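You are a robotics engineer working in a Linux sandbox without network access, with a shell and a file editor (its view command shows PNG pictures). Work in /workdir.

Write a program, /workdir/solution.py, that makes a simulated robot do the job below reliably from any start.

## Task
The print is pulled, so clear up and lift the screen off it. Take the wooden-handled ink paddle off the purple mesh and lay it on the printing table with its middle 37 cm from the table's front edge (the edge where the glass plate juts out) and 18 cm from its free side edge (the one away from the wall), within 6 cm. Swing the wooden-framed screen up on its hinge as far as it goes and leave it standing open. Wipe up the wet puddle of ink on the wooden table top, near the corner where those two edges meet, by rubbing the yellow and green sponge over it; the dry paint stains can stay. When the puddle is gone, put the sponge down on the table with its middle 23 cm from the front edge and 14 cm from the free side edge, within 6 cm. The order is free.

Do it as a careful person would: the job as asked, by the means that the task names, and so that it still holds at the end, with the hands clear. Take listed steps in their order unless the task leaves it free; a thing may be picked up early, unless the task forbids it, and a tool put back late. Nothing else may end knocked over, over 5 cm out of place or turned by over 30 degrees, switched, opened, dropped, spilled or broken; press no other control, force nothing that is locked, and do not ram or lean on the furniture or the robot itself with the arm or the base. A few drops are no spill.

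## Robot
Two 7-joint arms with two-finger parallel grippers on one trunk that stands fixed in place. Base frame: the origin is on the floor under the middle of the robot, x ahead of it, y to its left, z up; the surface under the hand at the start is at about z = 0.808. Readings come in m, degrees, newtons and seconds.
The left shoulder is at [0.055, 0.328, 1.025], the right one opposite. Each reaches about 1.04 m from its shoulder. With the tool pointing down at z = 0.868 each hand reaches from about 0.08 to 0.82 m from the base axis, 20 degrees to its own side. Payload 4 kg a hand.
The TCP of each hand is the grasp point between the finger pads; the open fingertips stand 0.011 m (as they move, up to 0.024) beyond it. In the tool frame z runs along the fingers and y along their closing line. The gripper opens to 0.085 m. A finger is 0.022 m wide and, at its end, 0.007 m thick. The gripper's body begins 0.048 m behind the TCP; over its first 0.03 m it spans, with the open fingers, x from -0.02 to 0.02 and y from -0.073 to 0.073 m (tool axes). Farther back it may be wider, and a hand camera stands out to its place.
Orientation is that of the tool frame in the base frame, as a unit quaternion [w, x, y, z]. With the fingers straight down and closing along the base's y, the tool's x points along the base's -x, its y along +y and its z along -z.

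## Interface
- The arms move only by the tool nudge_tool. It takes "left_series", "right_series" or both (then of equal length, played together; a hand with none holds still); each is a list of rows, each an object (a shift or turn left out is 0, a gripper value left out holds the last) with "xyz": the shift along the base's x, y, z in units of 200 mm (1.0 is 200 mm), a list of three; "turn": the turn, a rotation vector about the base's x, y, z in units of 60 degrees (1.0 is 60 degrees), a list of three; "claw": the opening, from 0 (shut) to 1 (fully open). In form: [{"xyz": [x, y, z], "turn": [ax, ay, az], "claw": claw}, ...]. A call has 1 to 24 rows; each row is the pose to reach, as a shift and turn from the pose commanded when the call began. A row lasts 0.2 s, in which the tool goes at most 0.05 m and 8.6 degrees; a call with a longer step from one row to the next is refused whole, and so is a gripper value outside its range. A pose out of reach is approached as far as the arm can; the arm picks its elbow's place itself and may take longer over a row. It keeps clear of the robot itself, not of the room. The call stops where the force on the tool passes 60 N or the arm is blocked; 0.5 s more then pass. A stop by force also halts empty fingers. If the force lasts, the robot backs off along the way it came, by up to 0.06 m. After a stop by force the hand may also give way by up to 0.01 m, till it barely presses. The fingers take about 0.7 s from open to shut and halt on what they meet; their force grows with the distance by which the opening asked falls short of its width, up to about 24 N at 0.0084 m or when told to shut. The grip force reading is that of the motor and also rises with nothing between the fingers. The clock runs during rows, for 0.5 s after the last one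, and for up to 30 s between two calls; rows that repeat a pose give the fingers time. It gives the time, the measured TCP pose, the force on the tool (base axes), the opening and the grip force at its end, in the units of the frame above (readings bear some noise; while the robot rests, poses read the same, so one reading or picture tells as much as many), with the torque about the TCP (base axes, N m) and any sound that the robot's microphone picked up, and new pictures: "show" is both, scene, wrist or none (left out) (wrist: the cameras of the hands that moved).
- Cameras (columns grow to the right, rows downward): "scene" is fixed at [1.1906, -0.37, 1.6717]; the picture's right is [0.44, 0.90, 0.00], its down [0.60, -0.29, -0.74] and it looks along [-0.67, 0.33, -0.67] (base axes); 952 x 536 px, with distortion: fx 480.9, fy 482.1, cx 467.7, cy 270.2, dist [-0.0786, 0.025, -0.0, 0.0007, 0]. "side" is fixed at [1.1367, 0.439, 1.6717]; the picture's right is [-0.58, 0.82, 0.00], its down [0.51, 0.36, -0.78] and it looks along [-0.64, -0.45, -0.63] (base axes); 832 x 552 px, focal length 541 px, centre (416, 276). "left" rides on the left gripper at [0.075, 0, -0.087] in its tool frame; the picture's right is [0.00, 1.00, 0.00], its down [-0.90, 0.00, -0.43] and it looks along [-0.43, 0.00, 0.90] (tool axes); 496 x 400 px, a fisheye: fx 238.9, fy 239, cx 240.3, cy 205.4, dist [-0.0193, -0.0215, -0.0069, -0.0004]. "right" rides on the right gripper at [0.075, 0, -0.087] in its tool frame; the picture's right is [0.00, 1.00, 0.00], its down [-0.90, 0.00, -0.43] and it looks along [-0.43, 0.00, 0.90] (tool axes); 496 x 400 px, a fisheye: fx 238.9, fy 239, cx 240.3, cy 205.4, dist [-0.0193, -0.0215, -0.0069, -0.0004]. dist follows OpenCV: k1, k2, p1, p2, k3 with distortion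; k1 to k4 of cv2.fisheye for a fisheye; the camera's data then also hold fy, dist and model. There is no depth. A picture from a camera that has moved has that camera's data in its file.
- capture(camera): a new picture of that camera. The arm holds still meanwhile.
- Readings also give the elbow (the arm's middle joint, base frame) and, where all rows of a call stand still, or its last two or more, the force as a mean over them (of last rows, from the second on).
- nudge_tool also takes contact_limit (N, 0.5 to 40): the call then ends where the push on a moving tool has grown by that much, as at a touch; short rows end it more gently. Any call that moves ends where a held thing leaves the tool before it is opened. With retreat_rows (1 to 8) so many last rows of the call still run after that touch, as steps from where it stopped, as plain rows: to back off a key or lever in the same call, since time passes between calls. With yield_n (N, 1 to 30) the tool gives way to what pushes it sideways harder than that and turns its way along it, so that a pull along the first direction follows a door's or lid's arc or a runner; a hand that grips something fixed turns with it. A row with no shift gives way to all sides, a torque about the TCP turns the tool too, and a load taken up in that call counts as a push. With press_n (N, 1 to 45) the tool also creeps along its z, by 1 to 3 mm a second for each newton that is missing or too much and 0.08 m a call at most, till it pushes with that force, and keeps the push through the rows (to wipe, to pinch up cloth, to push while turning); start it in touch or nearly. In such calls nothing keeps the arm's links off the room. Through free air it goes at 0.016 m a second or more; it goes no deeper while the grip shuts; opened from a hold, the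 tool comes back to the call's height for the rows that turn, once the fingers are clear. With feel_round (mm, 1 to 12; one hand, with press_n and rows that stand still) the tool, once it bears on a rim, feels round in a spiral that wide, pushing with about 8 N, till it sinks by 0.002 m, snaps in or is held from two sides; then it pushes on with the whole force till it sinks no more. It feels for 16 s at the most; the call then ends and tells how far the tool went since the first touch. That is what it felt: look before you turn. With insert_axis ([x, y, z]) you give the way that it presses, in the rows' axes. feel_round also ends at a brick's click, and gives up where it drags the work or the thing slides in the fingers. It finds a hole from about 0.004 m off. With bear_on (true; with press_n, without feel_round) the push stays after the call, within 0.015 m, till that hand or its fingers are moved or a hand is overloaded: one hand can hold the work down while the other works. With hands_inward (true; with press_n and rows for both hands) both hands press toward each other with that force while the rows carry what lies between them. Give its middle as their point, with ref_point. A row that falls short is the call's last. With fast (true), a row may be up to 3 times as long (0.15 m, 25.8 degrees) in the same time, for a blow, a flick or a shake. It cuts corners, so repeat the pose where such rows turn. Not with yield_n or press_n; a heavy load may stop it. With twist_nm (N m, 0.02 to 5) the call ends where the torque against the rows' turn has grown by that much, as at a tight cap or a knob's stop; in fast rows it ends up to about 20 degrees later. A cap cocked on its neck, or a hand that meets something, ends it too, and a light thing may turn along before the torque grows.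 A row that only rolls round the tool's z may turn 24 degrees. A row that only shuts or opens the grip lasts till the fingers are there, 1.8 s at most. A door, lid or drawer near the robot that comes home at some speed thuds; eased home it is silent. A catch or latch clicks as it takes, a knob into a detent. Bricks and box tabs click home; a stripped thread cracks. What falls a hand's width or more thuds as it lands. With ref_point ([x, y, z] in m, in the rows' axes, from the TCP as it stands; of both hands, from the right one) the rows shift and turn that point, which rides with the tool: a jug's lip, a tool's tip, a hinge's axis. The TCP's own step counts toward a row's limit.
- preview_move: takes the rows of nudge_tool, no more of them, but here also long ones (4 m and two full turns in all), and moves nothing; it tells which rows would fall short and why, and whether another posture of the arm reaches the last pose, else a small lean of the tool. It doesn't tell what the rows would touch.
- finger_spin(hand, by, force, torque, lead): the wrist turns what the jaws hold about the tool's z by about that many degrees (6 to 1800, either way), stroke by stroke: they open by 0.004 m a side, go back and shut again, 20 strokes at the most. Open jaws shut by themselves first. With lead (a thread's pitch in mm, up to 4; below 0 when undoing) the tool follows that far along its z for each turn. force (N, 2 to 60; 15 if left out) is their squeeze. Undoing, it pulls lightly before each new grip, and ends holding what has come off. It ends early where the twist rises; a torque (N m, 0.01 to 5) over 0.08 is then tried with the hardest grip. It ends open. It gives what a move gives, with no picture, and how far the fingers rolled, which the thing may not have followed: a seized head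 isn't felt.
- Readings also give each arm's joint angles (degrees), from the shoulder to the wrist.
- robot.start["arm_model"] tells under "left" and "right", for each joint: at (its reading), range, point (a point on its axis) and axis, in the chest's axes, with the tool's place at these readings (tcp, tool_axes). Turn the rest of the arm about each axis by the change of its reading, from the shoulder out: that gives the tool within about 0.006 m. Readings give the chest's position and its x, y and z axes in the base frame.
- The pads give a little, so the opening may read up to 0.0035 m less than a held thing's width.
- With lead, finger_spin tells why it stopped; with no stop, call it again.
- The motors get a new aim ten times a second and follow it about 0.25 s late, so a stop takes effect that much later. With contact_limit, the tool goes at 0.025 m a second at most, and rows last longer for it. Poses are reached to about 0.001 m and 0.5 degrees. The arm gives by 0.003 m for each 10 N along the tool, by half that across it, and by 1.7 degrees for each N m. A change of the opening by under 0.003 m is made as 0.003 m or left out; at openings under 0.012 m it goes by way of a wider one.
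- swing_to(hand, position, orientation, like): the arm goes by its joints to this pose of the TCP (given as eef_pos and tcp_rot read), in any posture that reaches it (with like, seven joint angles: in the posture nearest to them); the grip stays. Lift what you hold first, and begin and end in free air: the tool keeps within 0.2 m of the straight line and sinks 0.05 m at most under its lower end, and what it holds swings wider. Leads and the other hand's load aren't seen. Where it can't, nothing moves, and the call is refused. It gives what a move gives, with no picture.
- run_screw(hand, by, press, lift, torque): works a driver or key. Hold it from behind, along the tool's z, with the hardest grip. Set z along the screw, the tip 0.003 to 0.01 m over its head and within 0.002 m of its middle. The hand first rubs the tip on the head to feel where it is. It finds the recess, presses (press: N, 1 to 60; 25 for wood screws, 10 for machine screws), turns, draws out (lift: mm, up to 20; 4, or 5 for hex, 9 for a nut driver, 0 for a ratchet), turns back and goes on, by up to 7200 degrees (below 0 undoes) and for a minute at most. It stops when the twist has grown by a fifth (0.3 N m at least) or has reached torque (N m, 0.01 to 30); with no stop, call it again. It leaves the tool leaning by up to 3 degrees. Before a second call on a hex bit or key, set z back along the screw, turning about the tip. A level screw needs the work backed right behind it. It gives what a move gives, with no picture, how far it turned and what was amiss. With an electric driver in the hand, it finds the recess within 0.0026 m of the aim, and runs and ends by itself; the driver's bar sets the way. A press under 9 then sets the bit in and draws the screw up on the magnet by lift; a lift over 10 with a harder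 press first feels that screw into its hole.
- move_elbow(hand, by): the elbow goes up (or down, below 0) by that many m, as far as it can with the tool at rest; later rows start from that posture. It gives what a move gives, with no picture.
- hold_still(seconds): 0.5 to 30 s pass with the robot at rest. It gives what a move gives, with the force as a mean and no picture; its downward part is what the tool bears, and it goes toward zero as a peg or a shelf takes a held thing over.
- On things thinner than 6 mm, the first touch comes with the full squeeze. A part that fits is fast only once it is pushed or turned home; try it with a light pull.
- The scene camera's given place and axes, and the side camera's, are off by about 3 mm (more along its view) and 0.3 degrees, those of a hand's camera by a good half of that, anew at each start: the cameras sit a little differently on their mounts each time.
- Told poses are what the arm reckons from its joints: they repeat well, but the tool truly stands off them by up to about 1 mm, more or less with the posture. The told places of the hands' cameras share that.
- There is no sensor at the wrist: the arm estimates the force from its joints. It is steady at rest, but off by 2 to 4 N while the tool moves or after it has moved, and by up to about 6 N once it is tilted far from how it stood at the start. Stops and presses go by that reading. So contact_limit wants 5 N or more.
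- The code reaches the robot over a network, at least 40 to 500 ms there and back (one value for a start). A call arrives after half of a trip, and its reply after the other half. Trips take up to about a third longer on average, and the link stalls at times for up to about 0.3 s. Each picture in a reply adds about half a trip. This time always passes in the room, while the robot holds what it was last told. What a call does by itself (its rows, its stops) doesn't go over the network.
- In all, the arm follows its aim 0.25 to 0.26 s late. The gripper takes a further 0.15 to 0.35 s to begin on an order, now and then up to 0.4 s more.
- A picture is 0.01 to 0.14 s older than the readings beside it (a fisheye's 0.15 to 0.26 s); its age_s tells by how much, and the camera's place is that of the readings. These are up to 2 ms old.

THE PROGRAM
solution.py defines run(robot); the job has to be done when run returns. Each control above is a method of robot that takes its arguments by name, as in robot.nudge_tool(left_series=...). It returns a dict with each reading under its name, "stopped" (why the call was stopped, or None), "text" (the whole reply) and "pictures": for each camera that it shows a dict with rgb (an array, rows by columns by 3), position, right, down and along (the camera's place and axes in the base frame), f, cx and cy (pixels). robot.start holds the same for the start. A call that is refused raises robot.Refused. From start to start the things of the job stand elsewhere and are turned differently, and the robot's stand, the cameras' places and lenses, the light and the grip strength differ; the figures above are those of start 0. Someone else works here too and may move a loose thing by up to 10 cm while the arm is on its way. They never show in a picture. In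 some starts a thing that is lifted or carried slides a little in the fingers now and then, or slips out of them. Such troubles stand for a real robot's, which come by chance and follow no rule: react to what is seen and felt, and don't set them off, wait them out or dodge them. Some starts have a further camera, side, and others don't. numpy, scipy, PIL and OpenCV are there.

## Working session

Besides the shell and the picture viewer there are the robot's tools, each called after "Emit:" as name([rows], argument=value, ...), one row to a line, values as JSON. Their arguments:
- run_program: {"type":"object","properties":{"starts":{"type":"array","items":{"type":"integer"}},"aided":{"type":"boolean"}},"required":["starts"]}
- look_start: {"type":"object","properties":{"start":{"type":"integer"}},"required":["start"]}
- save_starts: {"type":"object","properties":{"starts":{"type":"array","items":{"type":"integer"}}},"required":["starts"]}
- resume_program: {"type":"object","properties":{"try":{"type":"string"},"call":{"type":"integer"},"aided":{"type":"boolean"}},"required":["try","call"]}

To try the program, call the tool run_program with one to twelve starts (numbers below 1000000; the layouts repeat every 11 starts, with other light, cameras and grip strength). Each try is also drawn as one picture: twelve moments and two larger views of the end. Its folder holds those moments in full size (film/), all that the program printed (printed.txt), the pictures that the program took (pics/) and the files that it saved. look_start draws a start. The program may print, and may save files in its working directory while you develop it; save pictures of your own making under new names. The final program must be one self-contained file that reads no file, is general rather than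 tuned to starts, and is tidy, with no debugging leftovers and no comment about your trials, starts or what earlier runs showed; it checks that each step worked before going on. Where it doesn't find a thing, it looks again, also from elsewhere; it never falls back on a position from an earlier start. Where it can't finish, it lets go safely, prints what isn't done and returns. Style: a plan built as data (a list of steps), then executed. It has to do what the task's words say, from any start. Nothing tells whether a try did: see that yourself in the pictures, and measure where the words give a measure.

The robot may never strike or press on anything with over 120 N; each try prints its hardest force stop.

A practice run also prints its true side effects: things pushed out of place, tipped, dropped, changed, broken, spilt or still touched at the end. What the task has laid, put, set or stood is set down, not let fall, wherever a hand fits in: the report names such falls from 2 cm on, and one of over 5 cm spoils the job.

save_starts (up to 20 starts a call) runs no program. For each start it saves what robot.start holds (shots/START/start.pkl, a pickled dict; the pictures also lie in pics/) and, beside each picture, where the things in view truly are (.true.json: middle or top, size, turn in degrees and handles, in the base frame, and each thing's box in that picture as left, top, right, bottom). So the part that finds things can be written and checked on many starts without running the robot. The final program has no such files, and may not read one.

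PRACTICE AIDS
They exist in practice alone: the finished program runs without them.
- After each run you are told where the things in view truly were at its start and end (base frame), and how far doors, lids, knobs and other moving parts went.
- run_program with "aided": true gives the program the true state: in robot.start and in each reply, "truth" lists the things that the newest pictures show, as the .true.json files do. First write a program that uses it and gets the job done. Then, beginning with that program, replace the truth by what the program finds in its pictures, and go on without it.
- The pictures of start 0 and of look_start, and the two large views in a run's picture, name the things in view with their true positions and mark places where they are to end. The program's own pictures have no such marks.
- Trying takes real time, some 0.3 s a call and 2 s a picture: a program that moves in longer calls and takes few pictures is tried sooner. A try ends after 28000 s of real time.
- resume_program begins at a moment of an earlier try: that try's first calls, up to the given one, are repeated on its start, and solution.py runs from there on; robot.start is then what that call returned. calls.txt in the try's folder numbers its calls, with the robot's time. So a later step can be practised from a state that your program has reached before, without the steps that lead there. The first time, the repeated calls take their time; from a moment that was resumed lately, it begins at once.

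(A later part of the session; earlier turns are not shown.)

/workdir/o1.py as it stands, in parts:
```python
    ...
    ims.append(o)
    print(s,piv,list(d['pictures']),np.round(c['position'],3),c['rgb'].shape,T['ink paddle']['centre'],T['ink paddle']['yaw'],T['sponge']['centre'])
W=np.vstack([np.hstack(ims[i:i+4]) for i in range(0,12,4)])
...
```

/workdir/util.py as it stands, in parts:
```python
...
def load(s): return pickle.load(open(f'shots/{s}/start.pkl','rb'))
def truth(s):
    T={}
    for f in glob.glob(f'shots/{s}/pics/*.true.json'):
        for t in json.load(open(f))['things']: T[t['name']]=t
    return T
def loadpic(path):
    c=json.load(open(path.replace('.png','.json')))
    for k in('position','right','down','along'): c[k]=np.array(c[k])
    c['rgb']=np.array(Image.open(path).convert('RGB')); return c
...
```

View /workdir/m_a.png

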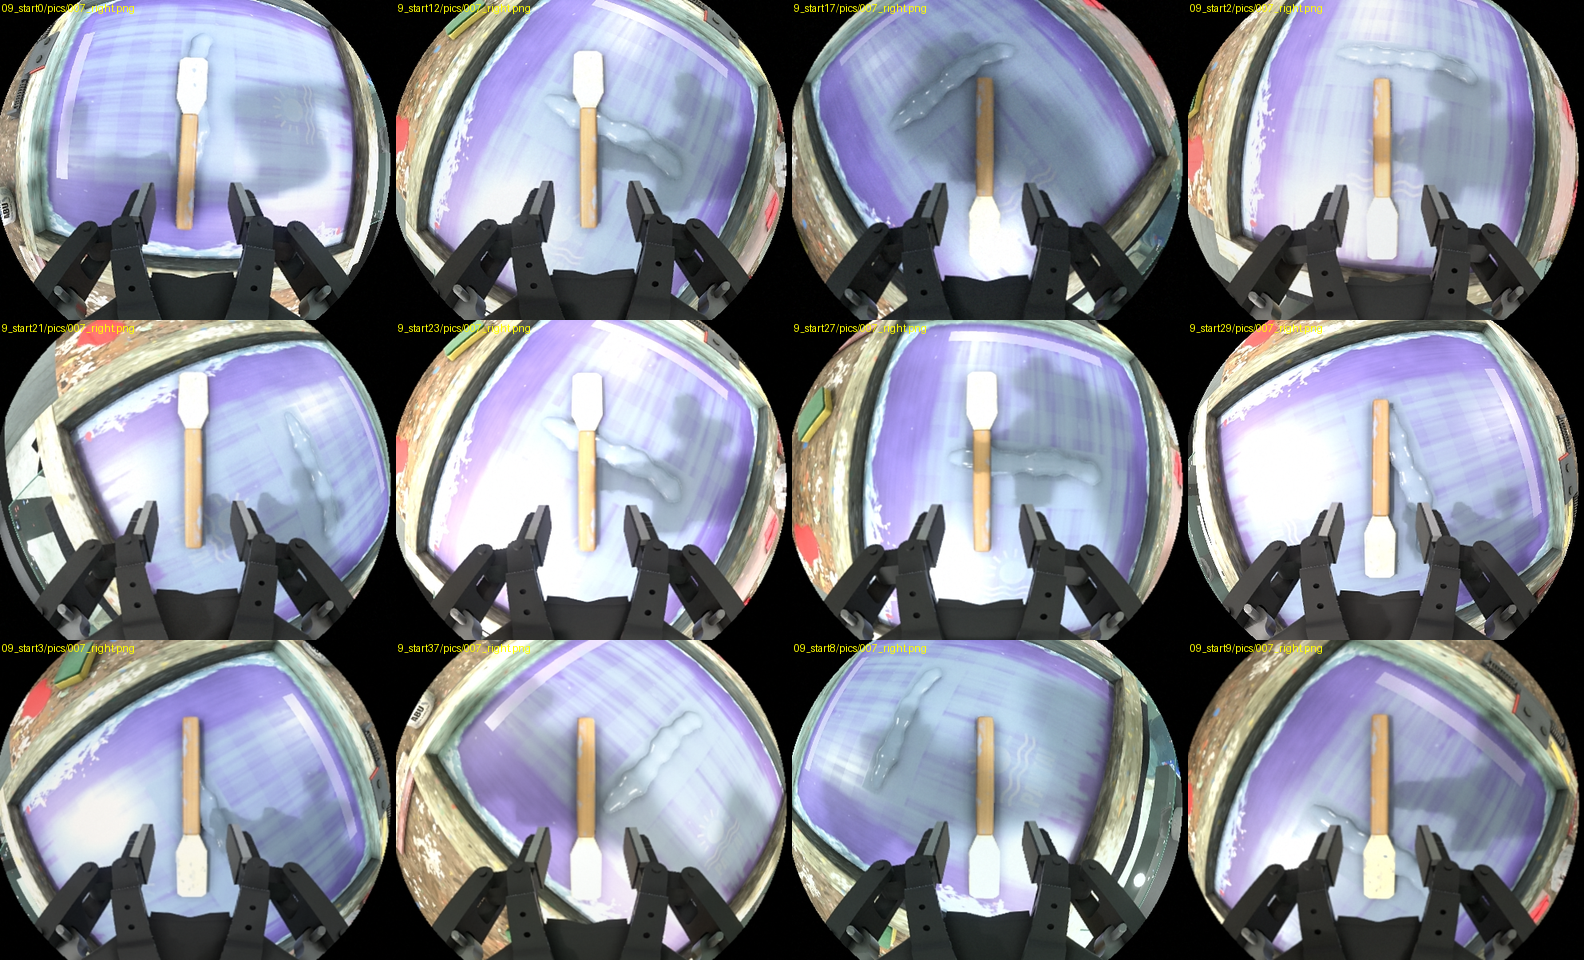

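View /workdir/m_b.png

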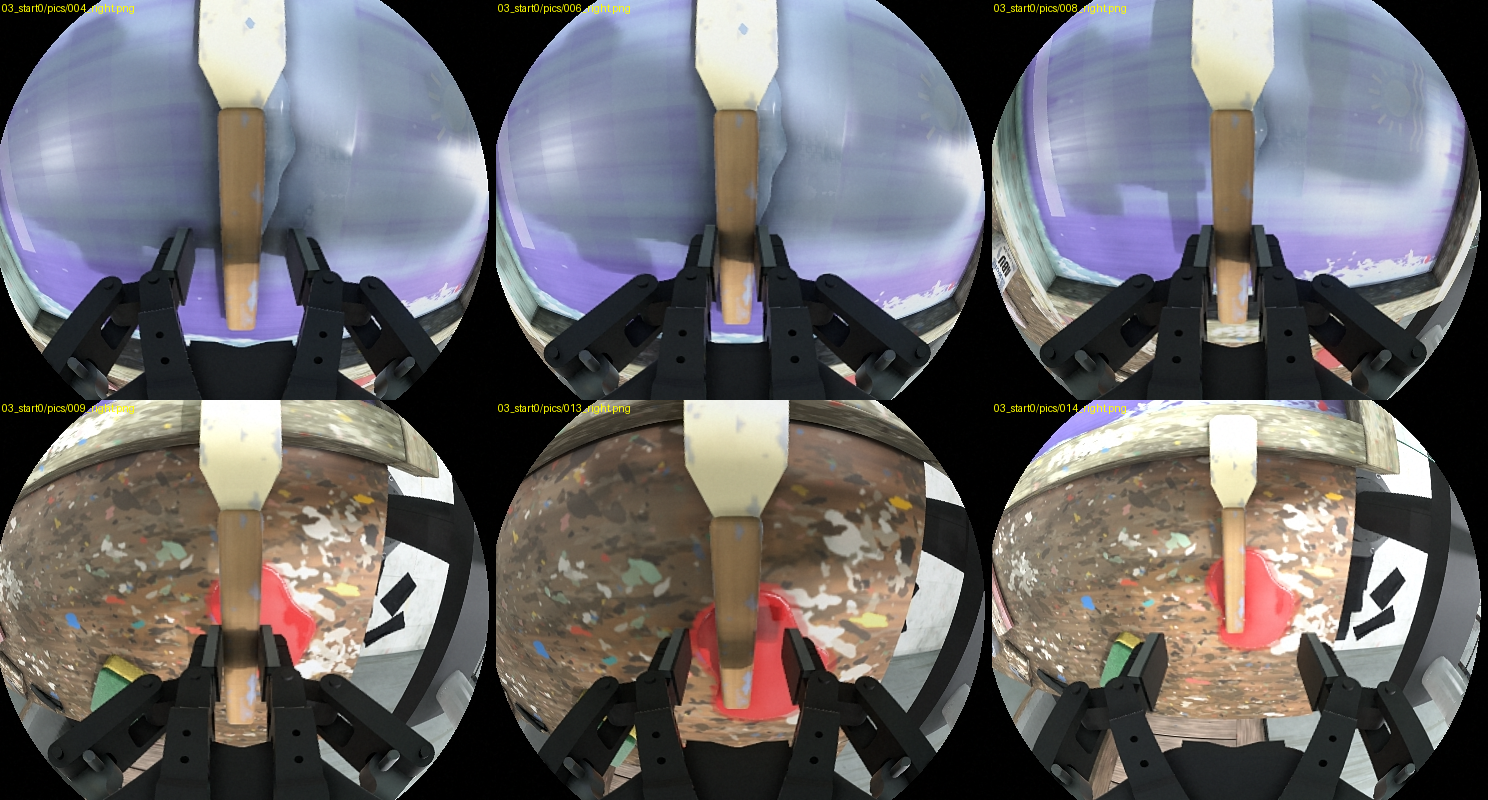

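```bash
mkdir -p /workdir/src && cd /workdir && cat > src/a_head.py <<'E'
"""Clears up a screen-printing table: wipes the ink puddle, puts the sponge and the
ink paddle in their places and swings the screen open.

Positions are in table coordinates: the origin lies on the floor under the corner where
the front edge meets the free side edge, x runs to the back, y off the free side, z up.
Lengths are in metres, angles in degrees and forces in newtons.
"""
from collections import namedtuple
from itertools import product

import cv2
import numpy as np
from scipy import ndimage
from scipy.spatial.transform import Rotation

# The furniture.
TABLE_Z = 0.800
MESH_Z = 0.810
BAR_TOP_Z = 0.848
BAR_WIDTH = 0.045
HINGE_Z = 0.832
HINGE_FROM_CORNER = (0.615, -0.620)
FRONT_BAR_RADIUS = 0.624
BACK_BAR_RADIUS = 0.048
SIDE_BAR_OFFSET = 0.2325

# The hands.
SHOULDERS = {"left": (0.055, 0.328, 1.025), "right": (0.055, -0.328, 1.025)}
WRIST_TO_TCP = 0.3095
WRIST_REACH = (0.30, 0.712)
FULL_OPENING = 0.085

UP = np.array([0.0, 0.0, 1.0])


# ---------------------------------------------------------------- geometry

class Pose(namedtuple("Pose", "p r")):
    """A place and an orientation; a * b is b, given in the frame of a."""

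    def __mul__(self, other):
        return Pose(self.apply(other.p), self.r * other.r)

    def apply(self, points):
        return np.asarray(points, float) @ self.r.as_matrix().T + self.p

    def inverse(self):
        return Pose(-self.r.inv().apply(self.p), self.r.inv())

    def shifted(self, shift):
        return Pose(self.p + shift, self.r)

    def backed(self, distance):
        return self.shifted(-distance * self.r.apply(UP))

    @property
    def yaw(self):
        x, y, _ = self.r.apply([1.0, 0.0, 0.0])
        return np.degrees(np.arctan2(y, x))


def about(axis, degrees):
    return Rotation.from_euler(axis, degrees, degrees=True)


def level(x, y, z=0.0, yaw=0.0):
    return Pose(np.array([x, y, z], float), about("z", yaw))


def tool(position, yaw, tilt=0.0):
    """Fingers down, the camera toward yaw, the fingertips swung that way by tilt."""
    return Pose(np.array(position, float), about("z", yaw) * about("y", -tilt) * about("x", 180))


def wrap(degrees):
    return (degrees + 180) % 360 - 180


def span(low, high, step):
    return np.arange(low, high + step / 2, step)


def fingertip_reach(opening):
    """How far the fingertips stand beyond the TCP."""
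    return np.sqrt(0.057 ** 2 - (opening / 2 - 0.005) ** 2) - 0.0328


def gripper_blocks(opening):
    """Corners of the convex blocks that make up a gripper, in its tool frame."""
    half, tip = opening / 2, fingertip_reach(opening)
    slices = [[(0.020, -0.045, 0.045, -0.048), (0.040, -0.045, 0.045, -0.095)]]
    for side in (-1, 1):
        slices.append([(0.011, side * half, side * (half + 0.008), tip),
                       (0.011, side * half, side * (half + 0.015), tip - 0.038)])
        slices.append([(0.018, side * half, side * (half + 0.032), tip - 0.042),
                       (0.020, side * 0.010, side * 0.073, -0.060)])
    return [np.array([(x, y, z) for depth, *ys, z in block for x in (-depth, depth) for y in ys])
            for block in slices]


class Bench:
    """The printing table and the screen that is hinged to it."""

    def __init__(self, corner, hinge):
        self.corner = corner
        self.hinge = np.array([*hinge, HINGE_Z])

    def shoulder(self, hand):
        return self.corner.inverse().apply(SHOULDERS[hand])

    def screen(self, angle):
        """The screen's own frame, with its origin on the hinge, at an opening angle."""
        return Pose(self.hinge, about("y", angle))

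    def depth_in_screen(self, points):
        """How far points lie inside the middle line of the shut screen's bars."""
        radius = self.hinge[0] - points[..., 0]
        sideways = SIDE_BAR_OFFSET - abs(points[..., 1] - self.hinge[1])
        return np.minimum(np.minimum(FRONT_BAR_RADIUS - radius, radius - BACK_BAR_RADIUS), sideways)

    def floor(self, points):
        """Height of the mesh or the table top under points."""
        return np.where(self.depth_in_screen(points) > 0, MESH_Z, TABLE_Z)

    def height(self, points, margin=0.0):
        """Like floor, but with the screen's bars, widened by margin."""
        on_bar = abs(self.depth_in_screen(points)) < BAR_WIDTH / 2 + margin
        return np.where(on_bar, BAR_TOP_Z, self.floor(points))

    def resting(self, x, y, yaw, length):
        """The pose of the underside of a straight thing that lies there, perhaps on a bar."""
        along = np.linspace(-0.5, 0.5, 45) * (length - 0.012)
        ground = self.height(level(x, y, 0, yaw).apply(np.outer(along, [1, 0, 0])))
        slopes = np.array(sorted(span(-0.5, 0.5, 0.02), key=abs))
        middles = (ground - np.outer(slopes, along)).max(axis=1)
        best = np.argmin(middles.round(4))
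        pitch = -np.degrees(np.arctan(slopes[best]))
        return Pose(np.array([x, y, middles[best]]), about("z", yaw) * about("y", pitch))
E
cat > src/b_see.py <<'E'


# ---------------------------------------------------------------- pictures

class View:
    """One picture; for a hand's camera, the hand's own fingers are masked out."""

    def __init__(self, picture, hand_pose=None, opening=None):
        self.camera = picture
        self.axes = np.array([picture[name] for name in ("right", "down", "along")], float)
        self.rgb = np.array(picture["rgb"], np.float32)
        if hand_pose is not None:
            fingers = np.zeros(self.rgb.shape[:2], np.uint8)
            for block in gripper_blocks(min(opening, FULL_OPENING)):
                pixels = np.stack(self.project(hand_pose.apply(block))[:2], -1)
                cv2.fillConvexPoly(fingers, cv2.convexHull(pixels.astype(np.int32)), 1)
            self.rgb[cv2.dilate(fingers, np.ones((9, 9), np.uint8)) > 0] = np.nan

    def project(self, points):
        """Columns and rows of base-frame points, and whether the lens takes them in."""
        camera = self.camera
        x, y, z = np.moveaxis((points - np.array(camera["position"])) @ self.axes.T, -1, 0)
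        k = camera.get("dist")
        if camera.get("model") == "fisheye":
            radius = np.hypot(x, y) + 1e-12
            angle = np.arctan2(radius, z)
            scale = angle * np.polyval([*k[::-1], 1], angle ** 2) / radius
            x, y, visible = x * scale, y * scale, angle < 1.0
        else:
            x, y = x / np.maximum(z, 0.01), y / np.maximum(z, 0.01)
            r2 = x * x + y * y
            visible = r2 < 2.0
            if k is not None:
                scale = np.polyval([k[4], k[1], k[0], 1], r2)
                x, y = (x * scale + 2 * k[2] * x * y + k[3] * (r2 + 2 * x * x),
                        y * scale + 2 * k[3] * x * y + k[2] * (r2 + 2 * y * y))
        return camera["f"] * x + camera["cx"], camera.get("fy", camera["f"]) * y + camera["cy"], visible

    def sample(self, points):
        """Colours at a grid of base-frame points; NaN where they are not seen."""
        columns, rows, visible = self.project(points)
        columns, rows = (np.where(visible, c, -9).astype(np.float32) for c in (columns, rows))
        return cv2.remap(self.rgb, columns, rows, cv2.INTER_LINEAR, borderValue=(np.nan,) * 3)


def grid(xs, ys, z):
    x, y = np.meshgrid(xs, ys, indexing="ij")
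    return np.stack([x, y, np.full_like(x, z)], -1)


def known_mean(values, axis=0):
    """The mean of what is not NaN; NaN where nothing is."""
    count = np.isfinite(values).sum(axis)
    return np.where(count > 0, np.nansum(values, axis) / np.maximum(count, 1), np.nan)


def colour_maps(views, points, *colours):
    """For each colour measure, its mean over the views at a grid of base-frame points."""
    samples = [np.moveaxis(view.sample(points), -1, 0) for view in views]
    return [known_mean(np.array([colour(*rgb) for rgb in samples])) for colour in colours]


def box_mean(image, step, xs, ys):
    """At each cell, the mean over a box of offsets from it; unseen cells count as zero."""
    (i0, i1), (j0, j1) = (np.round(np.array(ends) / step).astype(int) for ends in (xs, ys))
    pad = int(max(abs(i0), abs(i1), abs(j0), abs(j1)))
    sums = cv2.integral(np.pad(np.nan_to_num(image).astype(float), pad))
    rows, columns = image.shape

    def at(i, j):
        return sums[pad + i:pad + i + rows, pad + j:pad + j + columns]

    total = at(i1 + 1, j1 + 1) - at(i0, j1 + 1) - at(i1 + 1, j0) + at(i0, j0)
    return total / ((i1 - i0 + 1) * (j1 - j0 + 1))


def peak(image):
    return np.unravel_index(np.argmax(image), image.shape)


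def brown(r, g, b):
    return np.clip((r - b) / (r + g + b + 30) / 0.1, -0.3, 1.0)


def purple(r, g, b):
    return np.clip(np.minimum(b - g - 12, 3 * (r - g + 6)) / 16, 0.0, 1.0)


def orange(r, g, b):
    return np.minimum(r - g, g - b)


def pale(r, g, b):
    return np.minimum(r, g)


def green(r, g, b):
    return np.clip((np.minimum(g - r, 1.5 * (g - b)) / (g + 20) - 0.12) / 0.05, -1.0, 1.0)


def yellow(r, g, b):
    return np.clip(((np.minimum(r, 1.05 * g) - b) / (r + 20) - 0.40) / 0.06, -1.0, 1.0)


def red(r, g, b):
    return (r - g - 1.5 * np.maximum(g - b, 0)) / (r + 20)


# ---------------------------------------------------------------- finding the furniture

def find_table_corner(views):
    """The table's frame in the base frame, from where the brown top ends; None if unseen."""
    step, best = 0.004, (0.35, None)
    for yaw in span(-12, 12, 2):
        points = level(0, 0, 0, yaw).apply(grid(span(0.1, 1.2, step), span(-0.3, 0.9, step), TABLE_Z))
        top, = colour_maps(views, points, brown)
        side = (box_mean(top, step, (0, 0.4), (-0.04, 0))
                - box_mean(top, step, (0, 0.4), (step, 0.04)))
        front = (box_mean(top, step, (0, 0.04), (-0.33, 0))
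                 - box_mean(top, step, (-0.04, -step), (-0.33, 0)))
        score = np.sqrt(np.maximum(side, 0) * np.maximum(front, 0))
        if score.max() > best[0]:
            best = score.max(), level(*points[peak(score)][:2], 0, yaw)
    return best[1]


def bar_evidence(views, frame, along, across, axis):
    """For each offset across, how clearly both top edges of a bar show around it."""
    step, half = across[1] - across[0], BAR_WIDTH / 2
    wide = span(across[0] - BAR_WIDTH, across[-1] + BAR_WIDTH, step)
    points = frame.apply(grid(*((wide, along) if axis == 0 else (along, wide)), BAR_TOP_Z))
    evidence = np.zeros(len(across))
    for view in views:
        change = ndimage.gaussian_filter1d(view.sample(points), 0.0012 / step, axis, order=1)
        edges = np.nan_to_num(np.linalg.norm(known_mean(change, 1 - axis), axis=-1))
        evidence += np.sqrt(np.interp(across - half, wide, edges) * np.interp(across + half, wide, edges))
    return evidence


def find_bench(overviews, close_views):
    """The table and the shut screen; None unless both are seen."""
    corner = find_table_corner(overviews)
    if corner is None:
        return None
    hinge_x, hinge_y = HINGE_FROM_CORNER
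    offsets, fits = span(-0.02, 0.02, 0.0005), []
    for yaw in span(-3, 3, 0.25):
        frame = corner * level(hinge_x - FRONT_BAR_RADIUS, hinge_y, 0, yaw)
        front = bar_evidence(close_views, frame, span(-0.2, 0.2, 0.004), offsets, 0)
        sides = sum(bar_evidence(close_views, frame, span(0.04, 0.5, 0.004), offsets + y, 1)
                    for y in (-SIDE_BAR_OFFSET, SIDE_BAR_OFFSET))
        hinge = frame * level(offsets[front.argmax()] + FRONT_BAR_RADIUS, offsets[sides.argmax()])
        fits.append((front.max() + sides.max(), hinge))
    hinge = max(fits, key=lambda fit: fit[0])[1]
    corner = Pose(corner.p, hinge.r)
    bench = Bench(corner, corner.inverse().apply(hinge.p)[:2])
    return bench if mesh_evidence(overviews, bench, 0) > MESH_SEEN else None


def mesh_evidence(views, bench, angle):
    """How purple the two side strips of the mesh look if the screen stands at this angle."""
    strips = np.concatenate([span(-0.19, -0.16, 0.005), span(0.14, 0.18, 0.005)])
    mesh = grid(span(-0.45, -0.12, 0.005), strips, MESH_Z - HINGE_Z)
    tint, = colour_maps(views, (bench.corner * bench.screen(angle)).apply(mesh), purple)
    return np.nan_to_num(known_mean(tint.ravel()))


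MESH_SEEN = 0.3


# ---------------------------------------------------------------- finding loose things

def ridge(image, step, half_width, contrast):
    """Near 1 where a strip along x, this wide, stands out from both of its sides."""
    seen = np.isfinite(image)

    def strip(low, high):
        share = box_mean(seen, step, (-0.004, 0.004), (low, high))
        mean = box_mean(image, step, (-0.004, 0.004), (low, high)) / np.maximum(share, 0.01)
        return np.where(share > 0.5, mean, np.nan)

    inner, outer = half_width + 0.002, half_width + 0.009
    rise = strip(0.002 - half_width, half_width - 0.002) - np.fmax(strip(inner, outer), strip(-outer, -inner))
    return rise / (abs(rise) + contrast)


def paddle_score(views_at, step):
    """How well each cell fits the middle of a paddle whose blade points along x."""
    wood, light = views_at(orange, pale)
    handle, blade = ridge(wood, step, 0.010, 10), ridge(light, step, 0.018, 30)
    return (0.65 * box_mean(handle, step, (-0.11, 0.03), (0, 0))
            + 0.35 * box_mean(blade, step, (0.04, 0.11), (0, 0)))


def sponge_score(views_at, step):
    """How well each cell fits the middle of the sponge's green face, its length along x."""
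    face, = views_at(green)
    return box_mean(face, step, (-0.045, 0.045), (-0.03, 0.03))


Kind = namedtuple("Kind", "name size score least_score symmetry")
PADDLE = Kind("ink paddle", (0.22, 0.036, 0.012), paddle_score, 0.25, 360)
SPONGE = Kind("sponge", (0.09, 0.06, 0.032), sponge_score, 0.3, 180)


def best_fit(views, bench, kind, around, radius, yaws, step, top_height):
    """The best (score, x, y, yaw) for a thing whose middle is within radius of a place."""
    offsets = span(-1, 1, step / (radius + 0.6 * kind.size[0])) * (radius + 0.6 * kind.size[0])
    fits = []
    for yaw in yaws:
        points = level(*around, 0, yaw).apply(grid(offsets, offsets, 0))
        points[..., 2] = top_height(points)
        in_base = bench.corner.apply(points)
        score = kind.score(lambda *colours: colour_maps(views, in_base, *colours), step)
        x, y = points[..., 0], points[..., 1]
        allowed = (np.hypot(x - around[0], y - around[1]) <= radius) & (x > -0.03) & (x < 0.56) & (y < 0) & (y > -0.87)
        score = np.where(allowed, score, -1)
        fits.append((score.max(), *points[peak(score)][:2], yaw))
    return max(fits)


def find_thing(views, bench, kind, around=(0.27, -0.43), radius=0.5):
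    """The resting pose of a loose thing on the table or the screen; None if it is not seen."""
    length, _, thickness = kind.size
    _, x, y, yaw = best_fit(views, bench, kind, around, radius, np.arange(0, kind.symmetry, 6), 0.004,
                            lambda points: bench.floor(points) + thickness)
    for radius in (0.03, 0.008):
        lying = bench.resting(x, y, yaw, length)
        normal = lying.r.apply(UP)
        score, x, y, yaw = best_fit(
            views, bench, kind, (x, y), radius, yaw + np.linspace(-200, 200, 9) * radius, 0.001,
            lambda points: lying.p[2] + thickness - (points - lying.p)[..., :2] @ normal[:2] / normal[2])
    find_thing.score = score
    return bench.resting(x, y, yaw, length) if score > kind.least_score else None
E
cat > t_perc.py <<'E'
import sys,time,glob
from util import *
src=open('src/a_head.py').read()+open('src/b_see.py').read()
exec(src)
def hand_pose(c):
    # tool pose from nominal mount
    A=np.array([c['right'],c['down'],c['along']]).T
    M=np.array([[0,1,0],[-0.9026,0,-0.4305],[-0.4305,0,0.9026]]).T
    R=Rotation.from_matrix(A@M.T)
    return Pose(np.array(c['position'])-R.apply([0.075,0,-0.087]),R)
def V(c,w=0.085):
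    return View(c,hand_pose(c),w) if c.get('model')=='fisheye' else View(c)
def true_bench(s):
    p=truth(s)['printing screen']['pivot']; return Bench(level(p[0]-0.615,p[1]+0.62),(0.615,-0.62))
def err(b,pose,t,sym):
    if pose is None: return 'NONE %.2f'%find_thing.score
    q=b.corner*pose; e=q.p[:2]-np.array(t['centre'][:2])
    if 'yaw' in t:
        e=about('z',-t['yaw']).apply([*e,0])[:2]; dy=wrap(q.yaw-t['yaw'])
    else: dy=q.yaw
    return '%5.1f %5.1f %6.1f s%.2f'%(*(e*1000),dy,find_thing.score)
E
cat > t1.py <<'E'
from t_perc import *
ims=[]
for f,w in [('runs/009_start0/pics/006_right.png',0.085),('runs/009_start12/pics/007_right.png',0.051),('runs/003_start0/pics/006_right.png',0.02),('runs/009_start2/pics/005_left.png',0.085)]:
    c=loadpic(f); v=V(c,w); im=c['rgb'].copy(); m=np.isnan(v.rgb[...,0]); im[m]=im[m]//2+np.array([100,0,0],'u1'); ims.append(im)
Image.fromarray(np.vstack([np.hstack(ims[:2]),np.hstack(ims[2:])])).save('o.png')
for s in [0,2,3,8,9,12,17,21,23,27,29,37]:
    d=load(s); T=truth(s); tb=true_bench(s)
    L=V(loadpic(f'runs/009_start{s}/pics/005_left.png')); R=V(loadpic(f'runs/009_start{s}/pics/006_right.png')); H=V(loadpic(f'runs/009_start{s}/pics/007_right.png'),0.051)
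    fx=[V(d['pictures']['scene'])]
    t=time.time(); b=find_bench(fx+[L,R],[L,R]); t=time.time()-t
    if b is None: print(s,'no bench'); continue
    print(s,'corner',np.round((b.corner.p-tb.corner.p)[:2]*1000,1),'yaw %.2f'%b.corner.yaw,'front',np.round(1000*(b.corner.apply(b.hinge-[0.624,0,0])-tb.corner.apply(tb.hinge-[0.624,0,0]))[:2],1),'mesh %.2f'%mesh_evidence(fx+[L,R],b,0),'t%.1f'%t,end=' | ')
    t=time.time()
    print('P',err(b,find_thing(fx+[L,R],b,PADDLE),T['ink paddle'],360),'t%.1f'%(time.time()-t),end=' | ')
    pc=b.corner.inverse().apply(T['ink paddle']['centre'])[:2]
    print('H',err(b,find_thing([H],b,PADDLE,pc,0.13),T['ink paddle'],360),end=' | ')
    print('S',err(b,find_thing([L],b,SPONGE),T['sponge'],180))
E
python t1.py
```

```text
0 corner [-2.  0.] yaw 0.50 front [3.5 2. ] mesh 0.88 t0.8 | P  -2.6  -2.2   -0.3 s0.75 t3.2 | H  -1.0   1.0   -0.3 s0.79 | S  -1.5   1.6   56.4 s0.99
2 corner [ 0. -2.] yaw 0.50 front [2.5 0.5] mesh 0.94 t0.7 | P  -3.6   1.4    0.4 s0.65 t3.0 | H   1.1   2.9    0.4 s0.56 | S  -1.5  -0.4   16.6 s0.99
3 corner [ 2. -2.] yaw -0.25 front [2.5 6.5] mesh 0.90 t0.8 | P  -3.4   0.6    0.7 s0.70 t3.1 | H  -6.0  -1.1    0.3 s0.74 | S   0.5   1.1   60.9 s1.00
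8 corner [2. 2.] yaw 0.00 front [3.5 1.5] mesh 0.90 t0.9 | P   2.8  -3.1   -0.8 s0.74 t3.2 | H  -4.9   0.2   -1.1 s0.61 | S  -1.0   4.0    0.4 s1.00
9 corner [6. 0.] yaw 0.00 front [2. 7.] mesh 0.70 t0.8 | P  -4.4  -2.3   -1.1 s0.71 t2.9 | H -10.1   0.5   -0.4 s0.75 | S  -3.0   2.0   88.1 s1.00
12 corner [ 4. -2.] yaw -0.25 front [1.  3.5] mesh 0.69 t0.8 | P  -0.5   0.1   -0.7 s0.64 t3.1 | H   1.1  -0.9    0.2 s0.77 | S   8.3  -2.8  153.8 s1.00
17 corner [ 2. -4.] yaw -0.25 front [3.6 8. ] mesh 0.81 t1.3 | P  -2.7   0.6    0.1 s0.71 t3.1 | H  -4.0   0.9   -0.0 s0.59 | S  -0.1   0.0    7.9 s1.00
21 corner [ 2. -6.] yaw 0.75 front [2.9 0.5] mesh 0.78 t0.8 | P  -4.2  -2.3   -0.3 s0.73 t3.0 | H   2.9  -2.1   -0.3 s0.78 | S   0.2  -1.9   72.3 s1.00
23 no bench
27 corner [0. 4.] yaw 0.00 front [0.  8.5] mesh 0.91 t0.8 | P  -1.9   5.1   -0.9 s0.76 t3.3 | H  -1.0   3.1   -0.1 s0.77 | S  -0.9   4.0  125.3 s0.99
29 corner [4. 2.] yaw 0.25 front [ 3.5 12.5] mesh 0.87 t0.9 | P  -7.0  -0.4   -0.3 s0.72 t3.1 | H  -1.0   1.1   -0.3 s0.71 | S  -4.3   5.3   86.2 s0.99
37 corner [ 0. -2.] yaw -0.50 front [1.1 8. ] mesh 0.85 t0.7 | P   2.7   1.2    0.1 s0.74 t2.9 | H  -5.1  -1.9   -0.6 s0.68 | S   0.2   0.8  144.3 s1.00
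```

View /workdir/o.png

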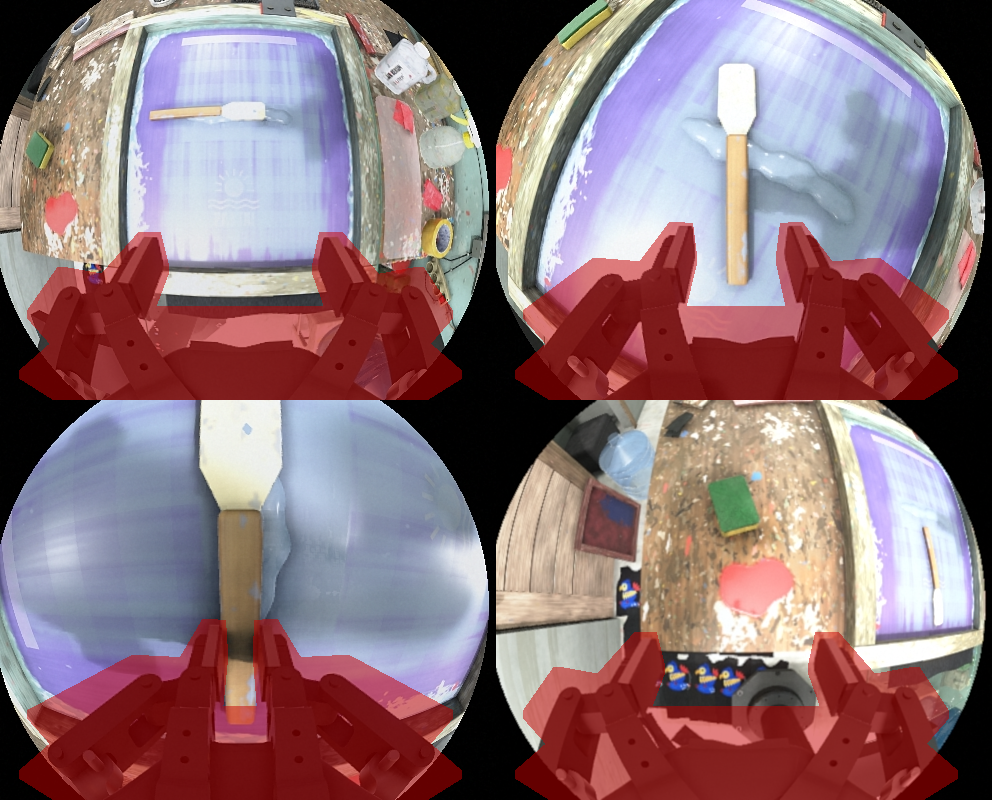

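```bash
cd /workdir && cat > t2.py <<'E'
from t_perc import *
rows=[]
for s in [0,3,9,17,23,27,29]:
    d=load(s); T=truth(s); tb=true_bench(s)
    L=V(loadpic(f'runs/009_start{s}/pics/005_left.png')); R=V(loadpic(f'runs/009_start{s}/pics/006_right.png'))
    fx=[V(d['pictures']['scene'])]
    c=find_table_corner(fx+[L,R]); print(s, None if c is None else (np.round(c.p-tb.corner.p,3),c.yaw), mesh_evidence(fx+[L,R],tb,0))
    ims=[]
    for v in (R,L):
        for y0 in (-0.62-0.2325,-0.62+0.2325):
            im=np.nan_to_num(v.sample(tb.corner.apply(grid(span(0.05,0.45,0.0025),span(y0-0.06,y0+0.06,0.0005),0.848)))).astype('u1')
            im[:15,[75,165]]=(255,0,0); ims.append(im)
    for v in (R,L):
        im=np.nan_to_num(v.sample(tb.corner.apply(grid(span(-0.069,0.051,0.0005),span(-0.82,-0.42,0.0025),0.848)))).astype('u1').transpose(1,0,2).copy()
        im[:15,[75,165]]=(255,0,0); ims.append(im)
    rows.append(np.hstack(ims))
Image.fromarray(np.vstack(rows)).save('o.png')
E
python t2.py
```

```text
0 (array([-0.002,  0.   ,  0.   ]), np.float64(0.0)) 0.9061867063911401
3 (array([ 0.002, -0.002,  0.   ]), np.float64(0.0)) 0.9179302044768831
9 (array([0.006, 0.   , 0.   ]), np.float64(0.0)) 0.7470983913288781
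17 (array([ 0.002, -0.004,  0.   ]), np.float64(0.0)) 0.887868492164422
23 (array([-0.025,  0.647,  0.   ]), np.float64(12.0)) 0.9588102558952067
27 (array([0.   , 0.004, 0.   ]), np.float64(0.0)) 0.9545233617374552
29 (array([0.004, 0.002, 0.   ]), np.float64(0.0)) 0.9631785777077746
```

View /workdir/o.png

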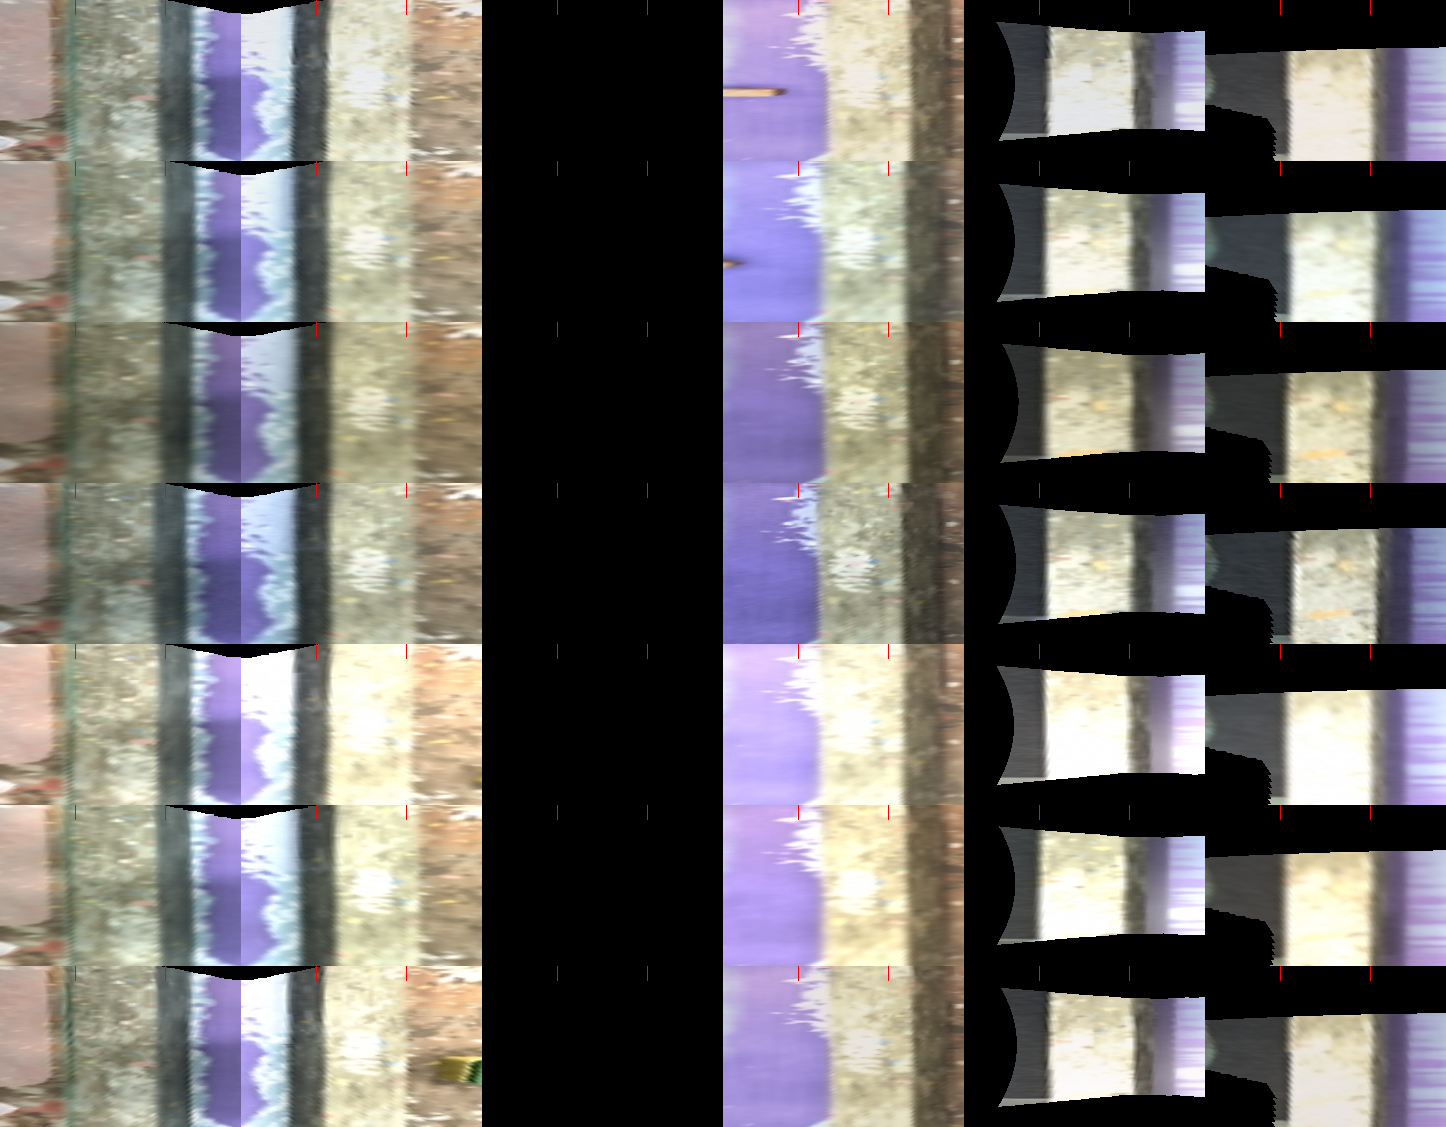

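```bash
cd /workdir && cat > t3.py <<'E'
from t_perc import *
views=[]
for s in [0,2,3,8,9,12,17,21,23,27,29,37]:
    tb=true_bench(s); d=load(s)
    for c in [loadpic(f'runs/009_start{s}/pics/005_left.png'),loadpic(f'runs/009_start{s}/pics/006_right.png'),d['pictures']['left'],d['pictures']['right'],d['pictures']['scene'],d['pictures'].get('side')]:
        if c is not None: views.append((V(c),tb))
off=span(-0.05,0.05,0.0005)
import matplotlib; matplotlib.use('Agg'); import matplotlib.pyplot as plt
fig,ax=plt.subplots(4,1,figsize=(12,12))
for z in [0.838,0.842,0.846,0.850]:
    for k,(axis,c0,al) in enumerate([(1,-0.62+0.2325,span(0.05,0.5,0.004)),(1,-0.62-0.2325,span(0.05,0.5,0.004)),(0,-0.009,span(-0.8,-0.42,0.004)),(0,0.567,span(-0.55,-0.42,0.004))]):
        E=0
        for v,tb in views:
            pts=tb.corner.apply(grid(*((off+c0,al) if axis==0 else (al,off+c0)),z))
            ch=ndimage.gaussian_filter1d(v.sample(pts),2,axis,order=1)
            E=E+np.nan_to_num(np.linalg.norm(known_mean(ch,1-axis),axis=-1))
        ax[k].plot(off*1000,E,label=str(z)); ax[k].grid(True)
ax[0].legend(); plt.savefig('o.png',dpi=80)
E
python t3.py
```

```text
Traceback (most recent call last):
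  File "/workdir/t3.py", line 8, in <module>
    import matplotlib; matplotlib.use('Agg'); import matplotlib.pyplot as plt
    ^^^^^^^^^^^^^^^^^
ModuleNotFoundError: No module named 'matplotlib'
```

View /workdir/o.png

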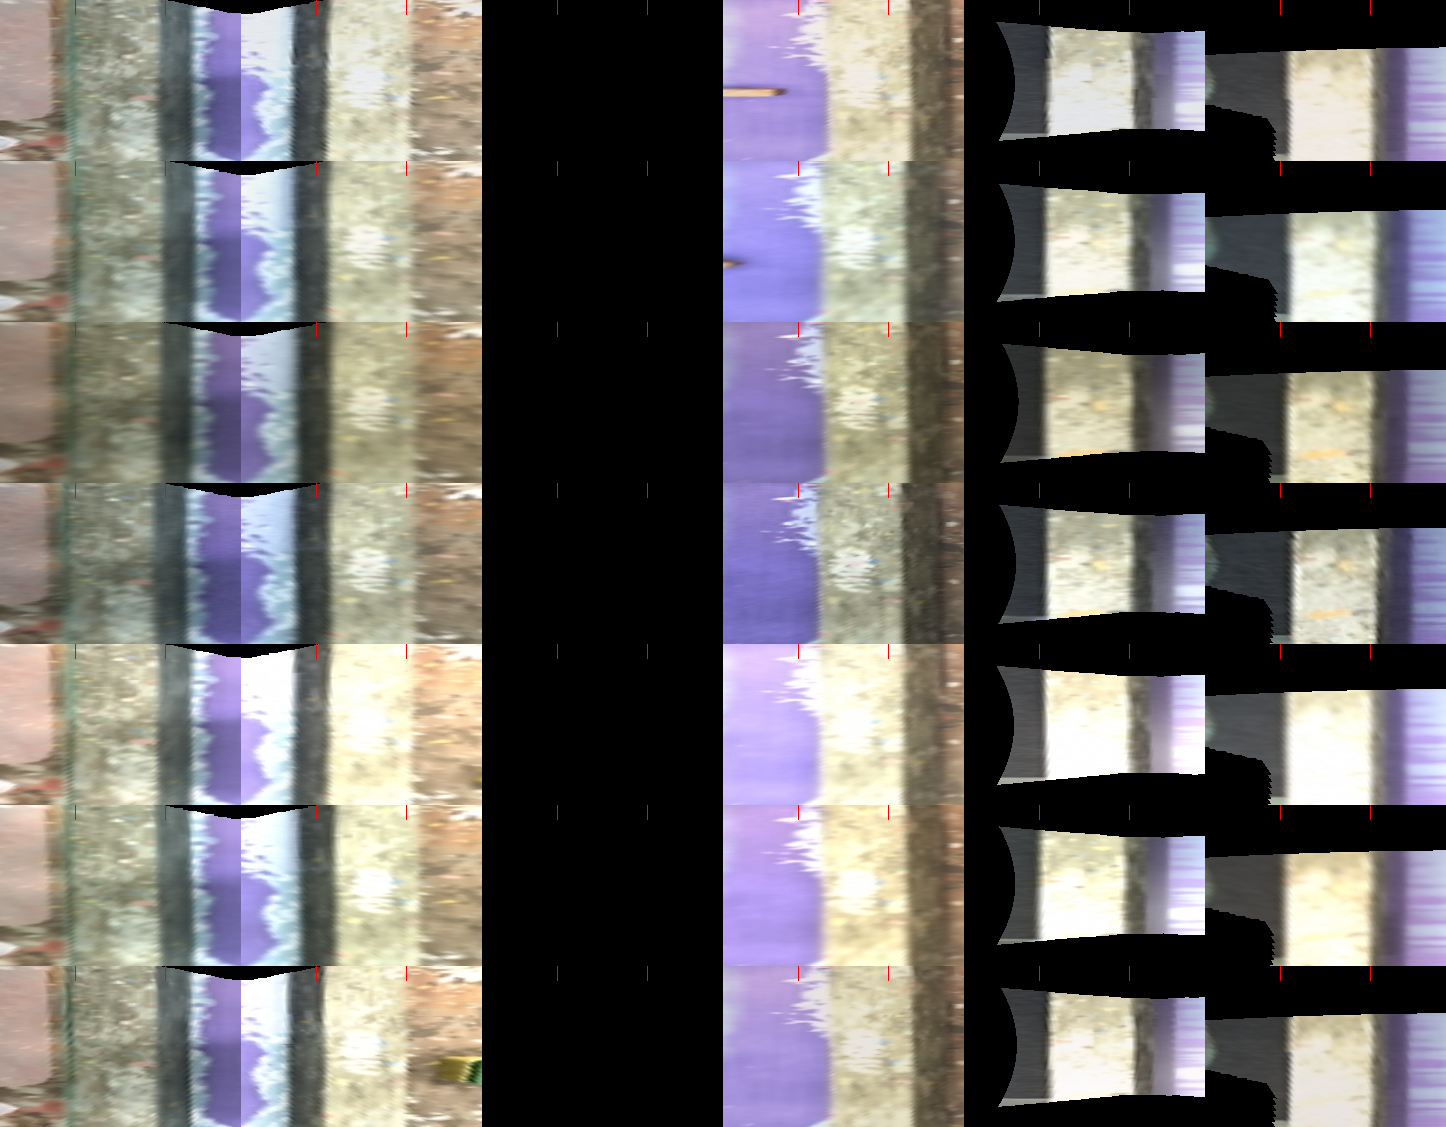

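```bash
cd /workdir && python - <<'E'
s=open('t3.py').read()
s=s.replace("import matplotlib; matplotlib.use('Agg'); import matplotlib.pyplot as plt\nfig,ax=plt.subplots(4,1,figsize=(12,12))\n","from scipy.signal import find_peaks\n")
s=s.replace("ax[k].plot(off*1000,E,label=str(z)); ax[k].grid(True)","pk,_=find_peaks(E,prominence=15); print(z,k,[(round(float(off[i])*1000,1),int(E[i])) for i in pk])")
s=s.replace("ax[0].legend(); plt.savefig('o.png',dpi=80)","").replace("[0.838,0.842,0.846,0.850]","[0.836,0.838,0.840,0.842,0.844,0.848]")
open('t3.py','w').write(s)
E
python t3.py
```

```text
0.836 0 [(-36.0, 286), (-29.0, 385), (-10.5, 423), (22.5, 369), (47.5, 157)]
0.836 1 [(-45.5, 126), (-31.0, 166), (-12.5, 93), (11.5, 332), (29.0, 320), (47.5, 122)]
0.836 2 [(-23.0, 954), (20.5, 698), (40.5, 308)]
0.836 3 [(-48.0, 75), (-31.5, 151), (-5.5, 95), (6.0, 94), (11.0, 136), (14.0, 156), (18.0, 168), (47.5, 61)]
0.838 0 [(-37.5, 269), (-30.0, 360), (-19.0, 253), (-12.0, 462), (23.5, 400), (48.0, 146)]
0.838 1 [(-44.0, 122), (-29.5, 162), (-12.0, 90), (12.0, 343), (25.0, 254), (30.5, 309)]
0.838 2 [(-33.0, 247), (-22.0, 1040), (21.0, 747), (41.0, 299)]
0.838 3 [(-48.0, 71), (-30.5, 158), (-6.5, 105), (11.0, 141), (19.5, 201), (46.0, 62)]
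0.84 0 [(-39.5, 262), (-31.0, 337), (-13.5, 509), (25.5, 439), (48.0, 118)]
0.84 1 [(-42.0, 118), (-28.5, 167), (-11.5, 89), (12.5, 348), (25.0, 257), (31.5, 301)]
0.84 2 [(-48.0, 68), (-33.5, 215), (-21.5, 1095), (21.5, 775), (41.5, 291)]
0.84 3 [(-29.5, 179), (-5.0, 106), (17.0, 203), (43.5, 64)]
0.842 0 [(-41.0, 258), (-32.0, 320), (-15.0, 555), (26.5, 522), (48.0, 97)]
0.842 1 [(-40.5, 117), (-27.5, 162), (-10.5, 86), (13.0, 345), (25.5, 264), (33.0, 299), (48.0, 104)]
0.842 2 [(-34.5, 201), (-21.0, 1088), (0.5, 56), (22.0, 790), (41.5, 282)]
0.842 3 [(-29.0, 201), (-4.5, 122), (12.0, 203), (17.0, 210), (42.5, 62)]
0.844 0 [(-42.5, 252), (-33.0, 307), (-15.5, 581), (26.0, 540), (47.5, 82)]
0.844 1 [(-39.0, 117), (-29.0, 159), (-9.5, 85), (15.0, 338), (26.0, 273), (34.0, 295)]
0.844 2 [(-36.0, 192), (-20.0, 1024), (1.5, 58), (22.5, 786), (33.0, 152), (42.0, 276)]
0.844 3 [(-30.0, 200), (-4.5, 130), (12.0, 228), (17.5, 189), (41.5, 58)]
0.848 0 [(-46.0, 254), (-35.0, 295), (-17.0, 518), (28.5, 420)]
0.848 1 [(-35.5, 127), (-27.0, 155), (-6.0, 91), (17.5, 325), (27.0, 274), (35.5, 284)]
0.848 2 [(-38.0, 194), (-18.5, 853), (2.5, 50), (23.5, 704), (42.5, 264)]
0.848 3 [(-31.5, 206), (-7.0, 124), (10.0, 231), (34.5, 57)]
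```

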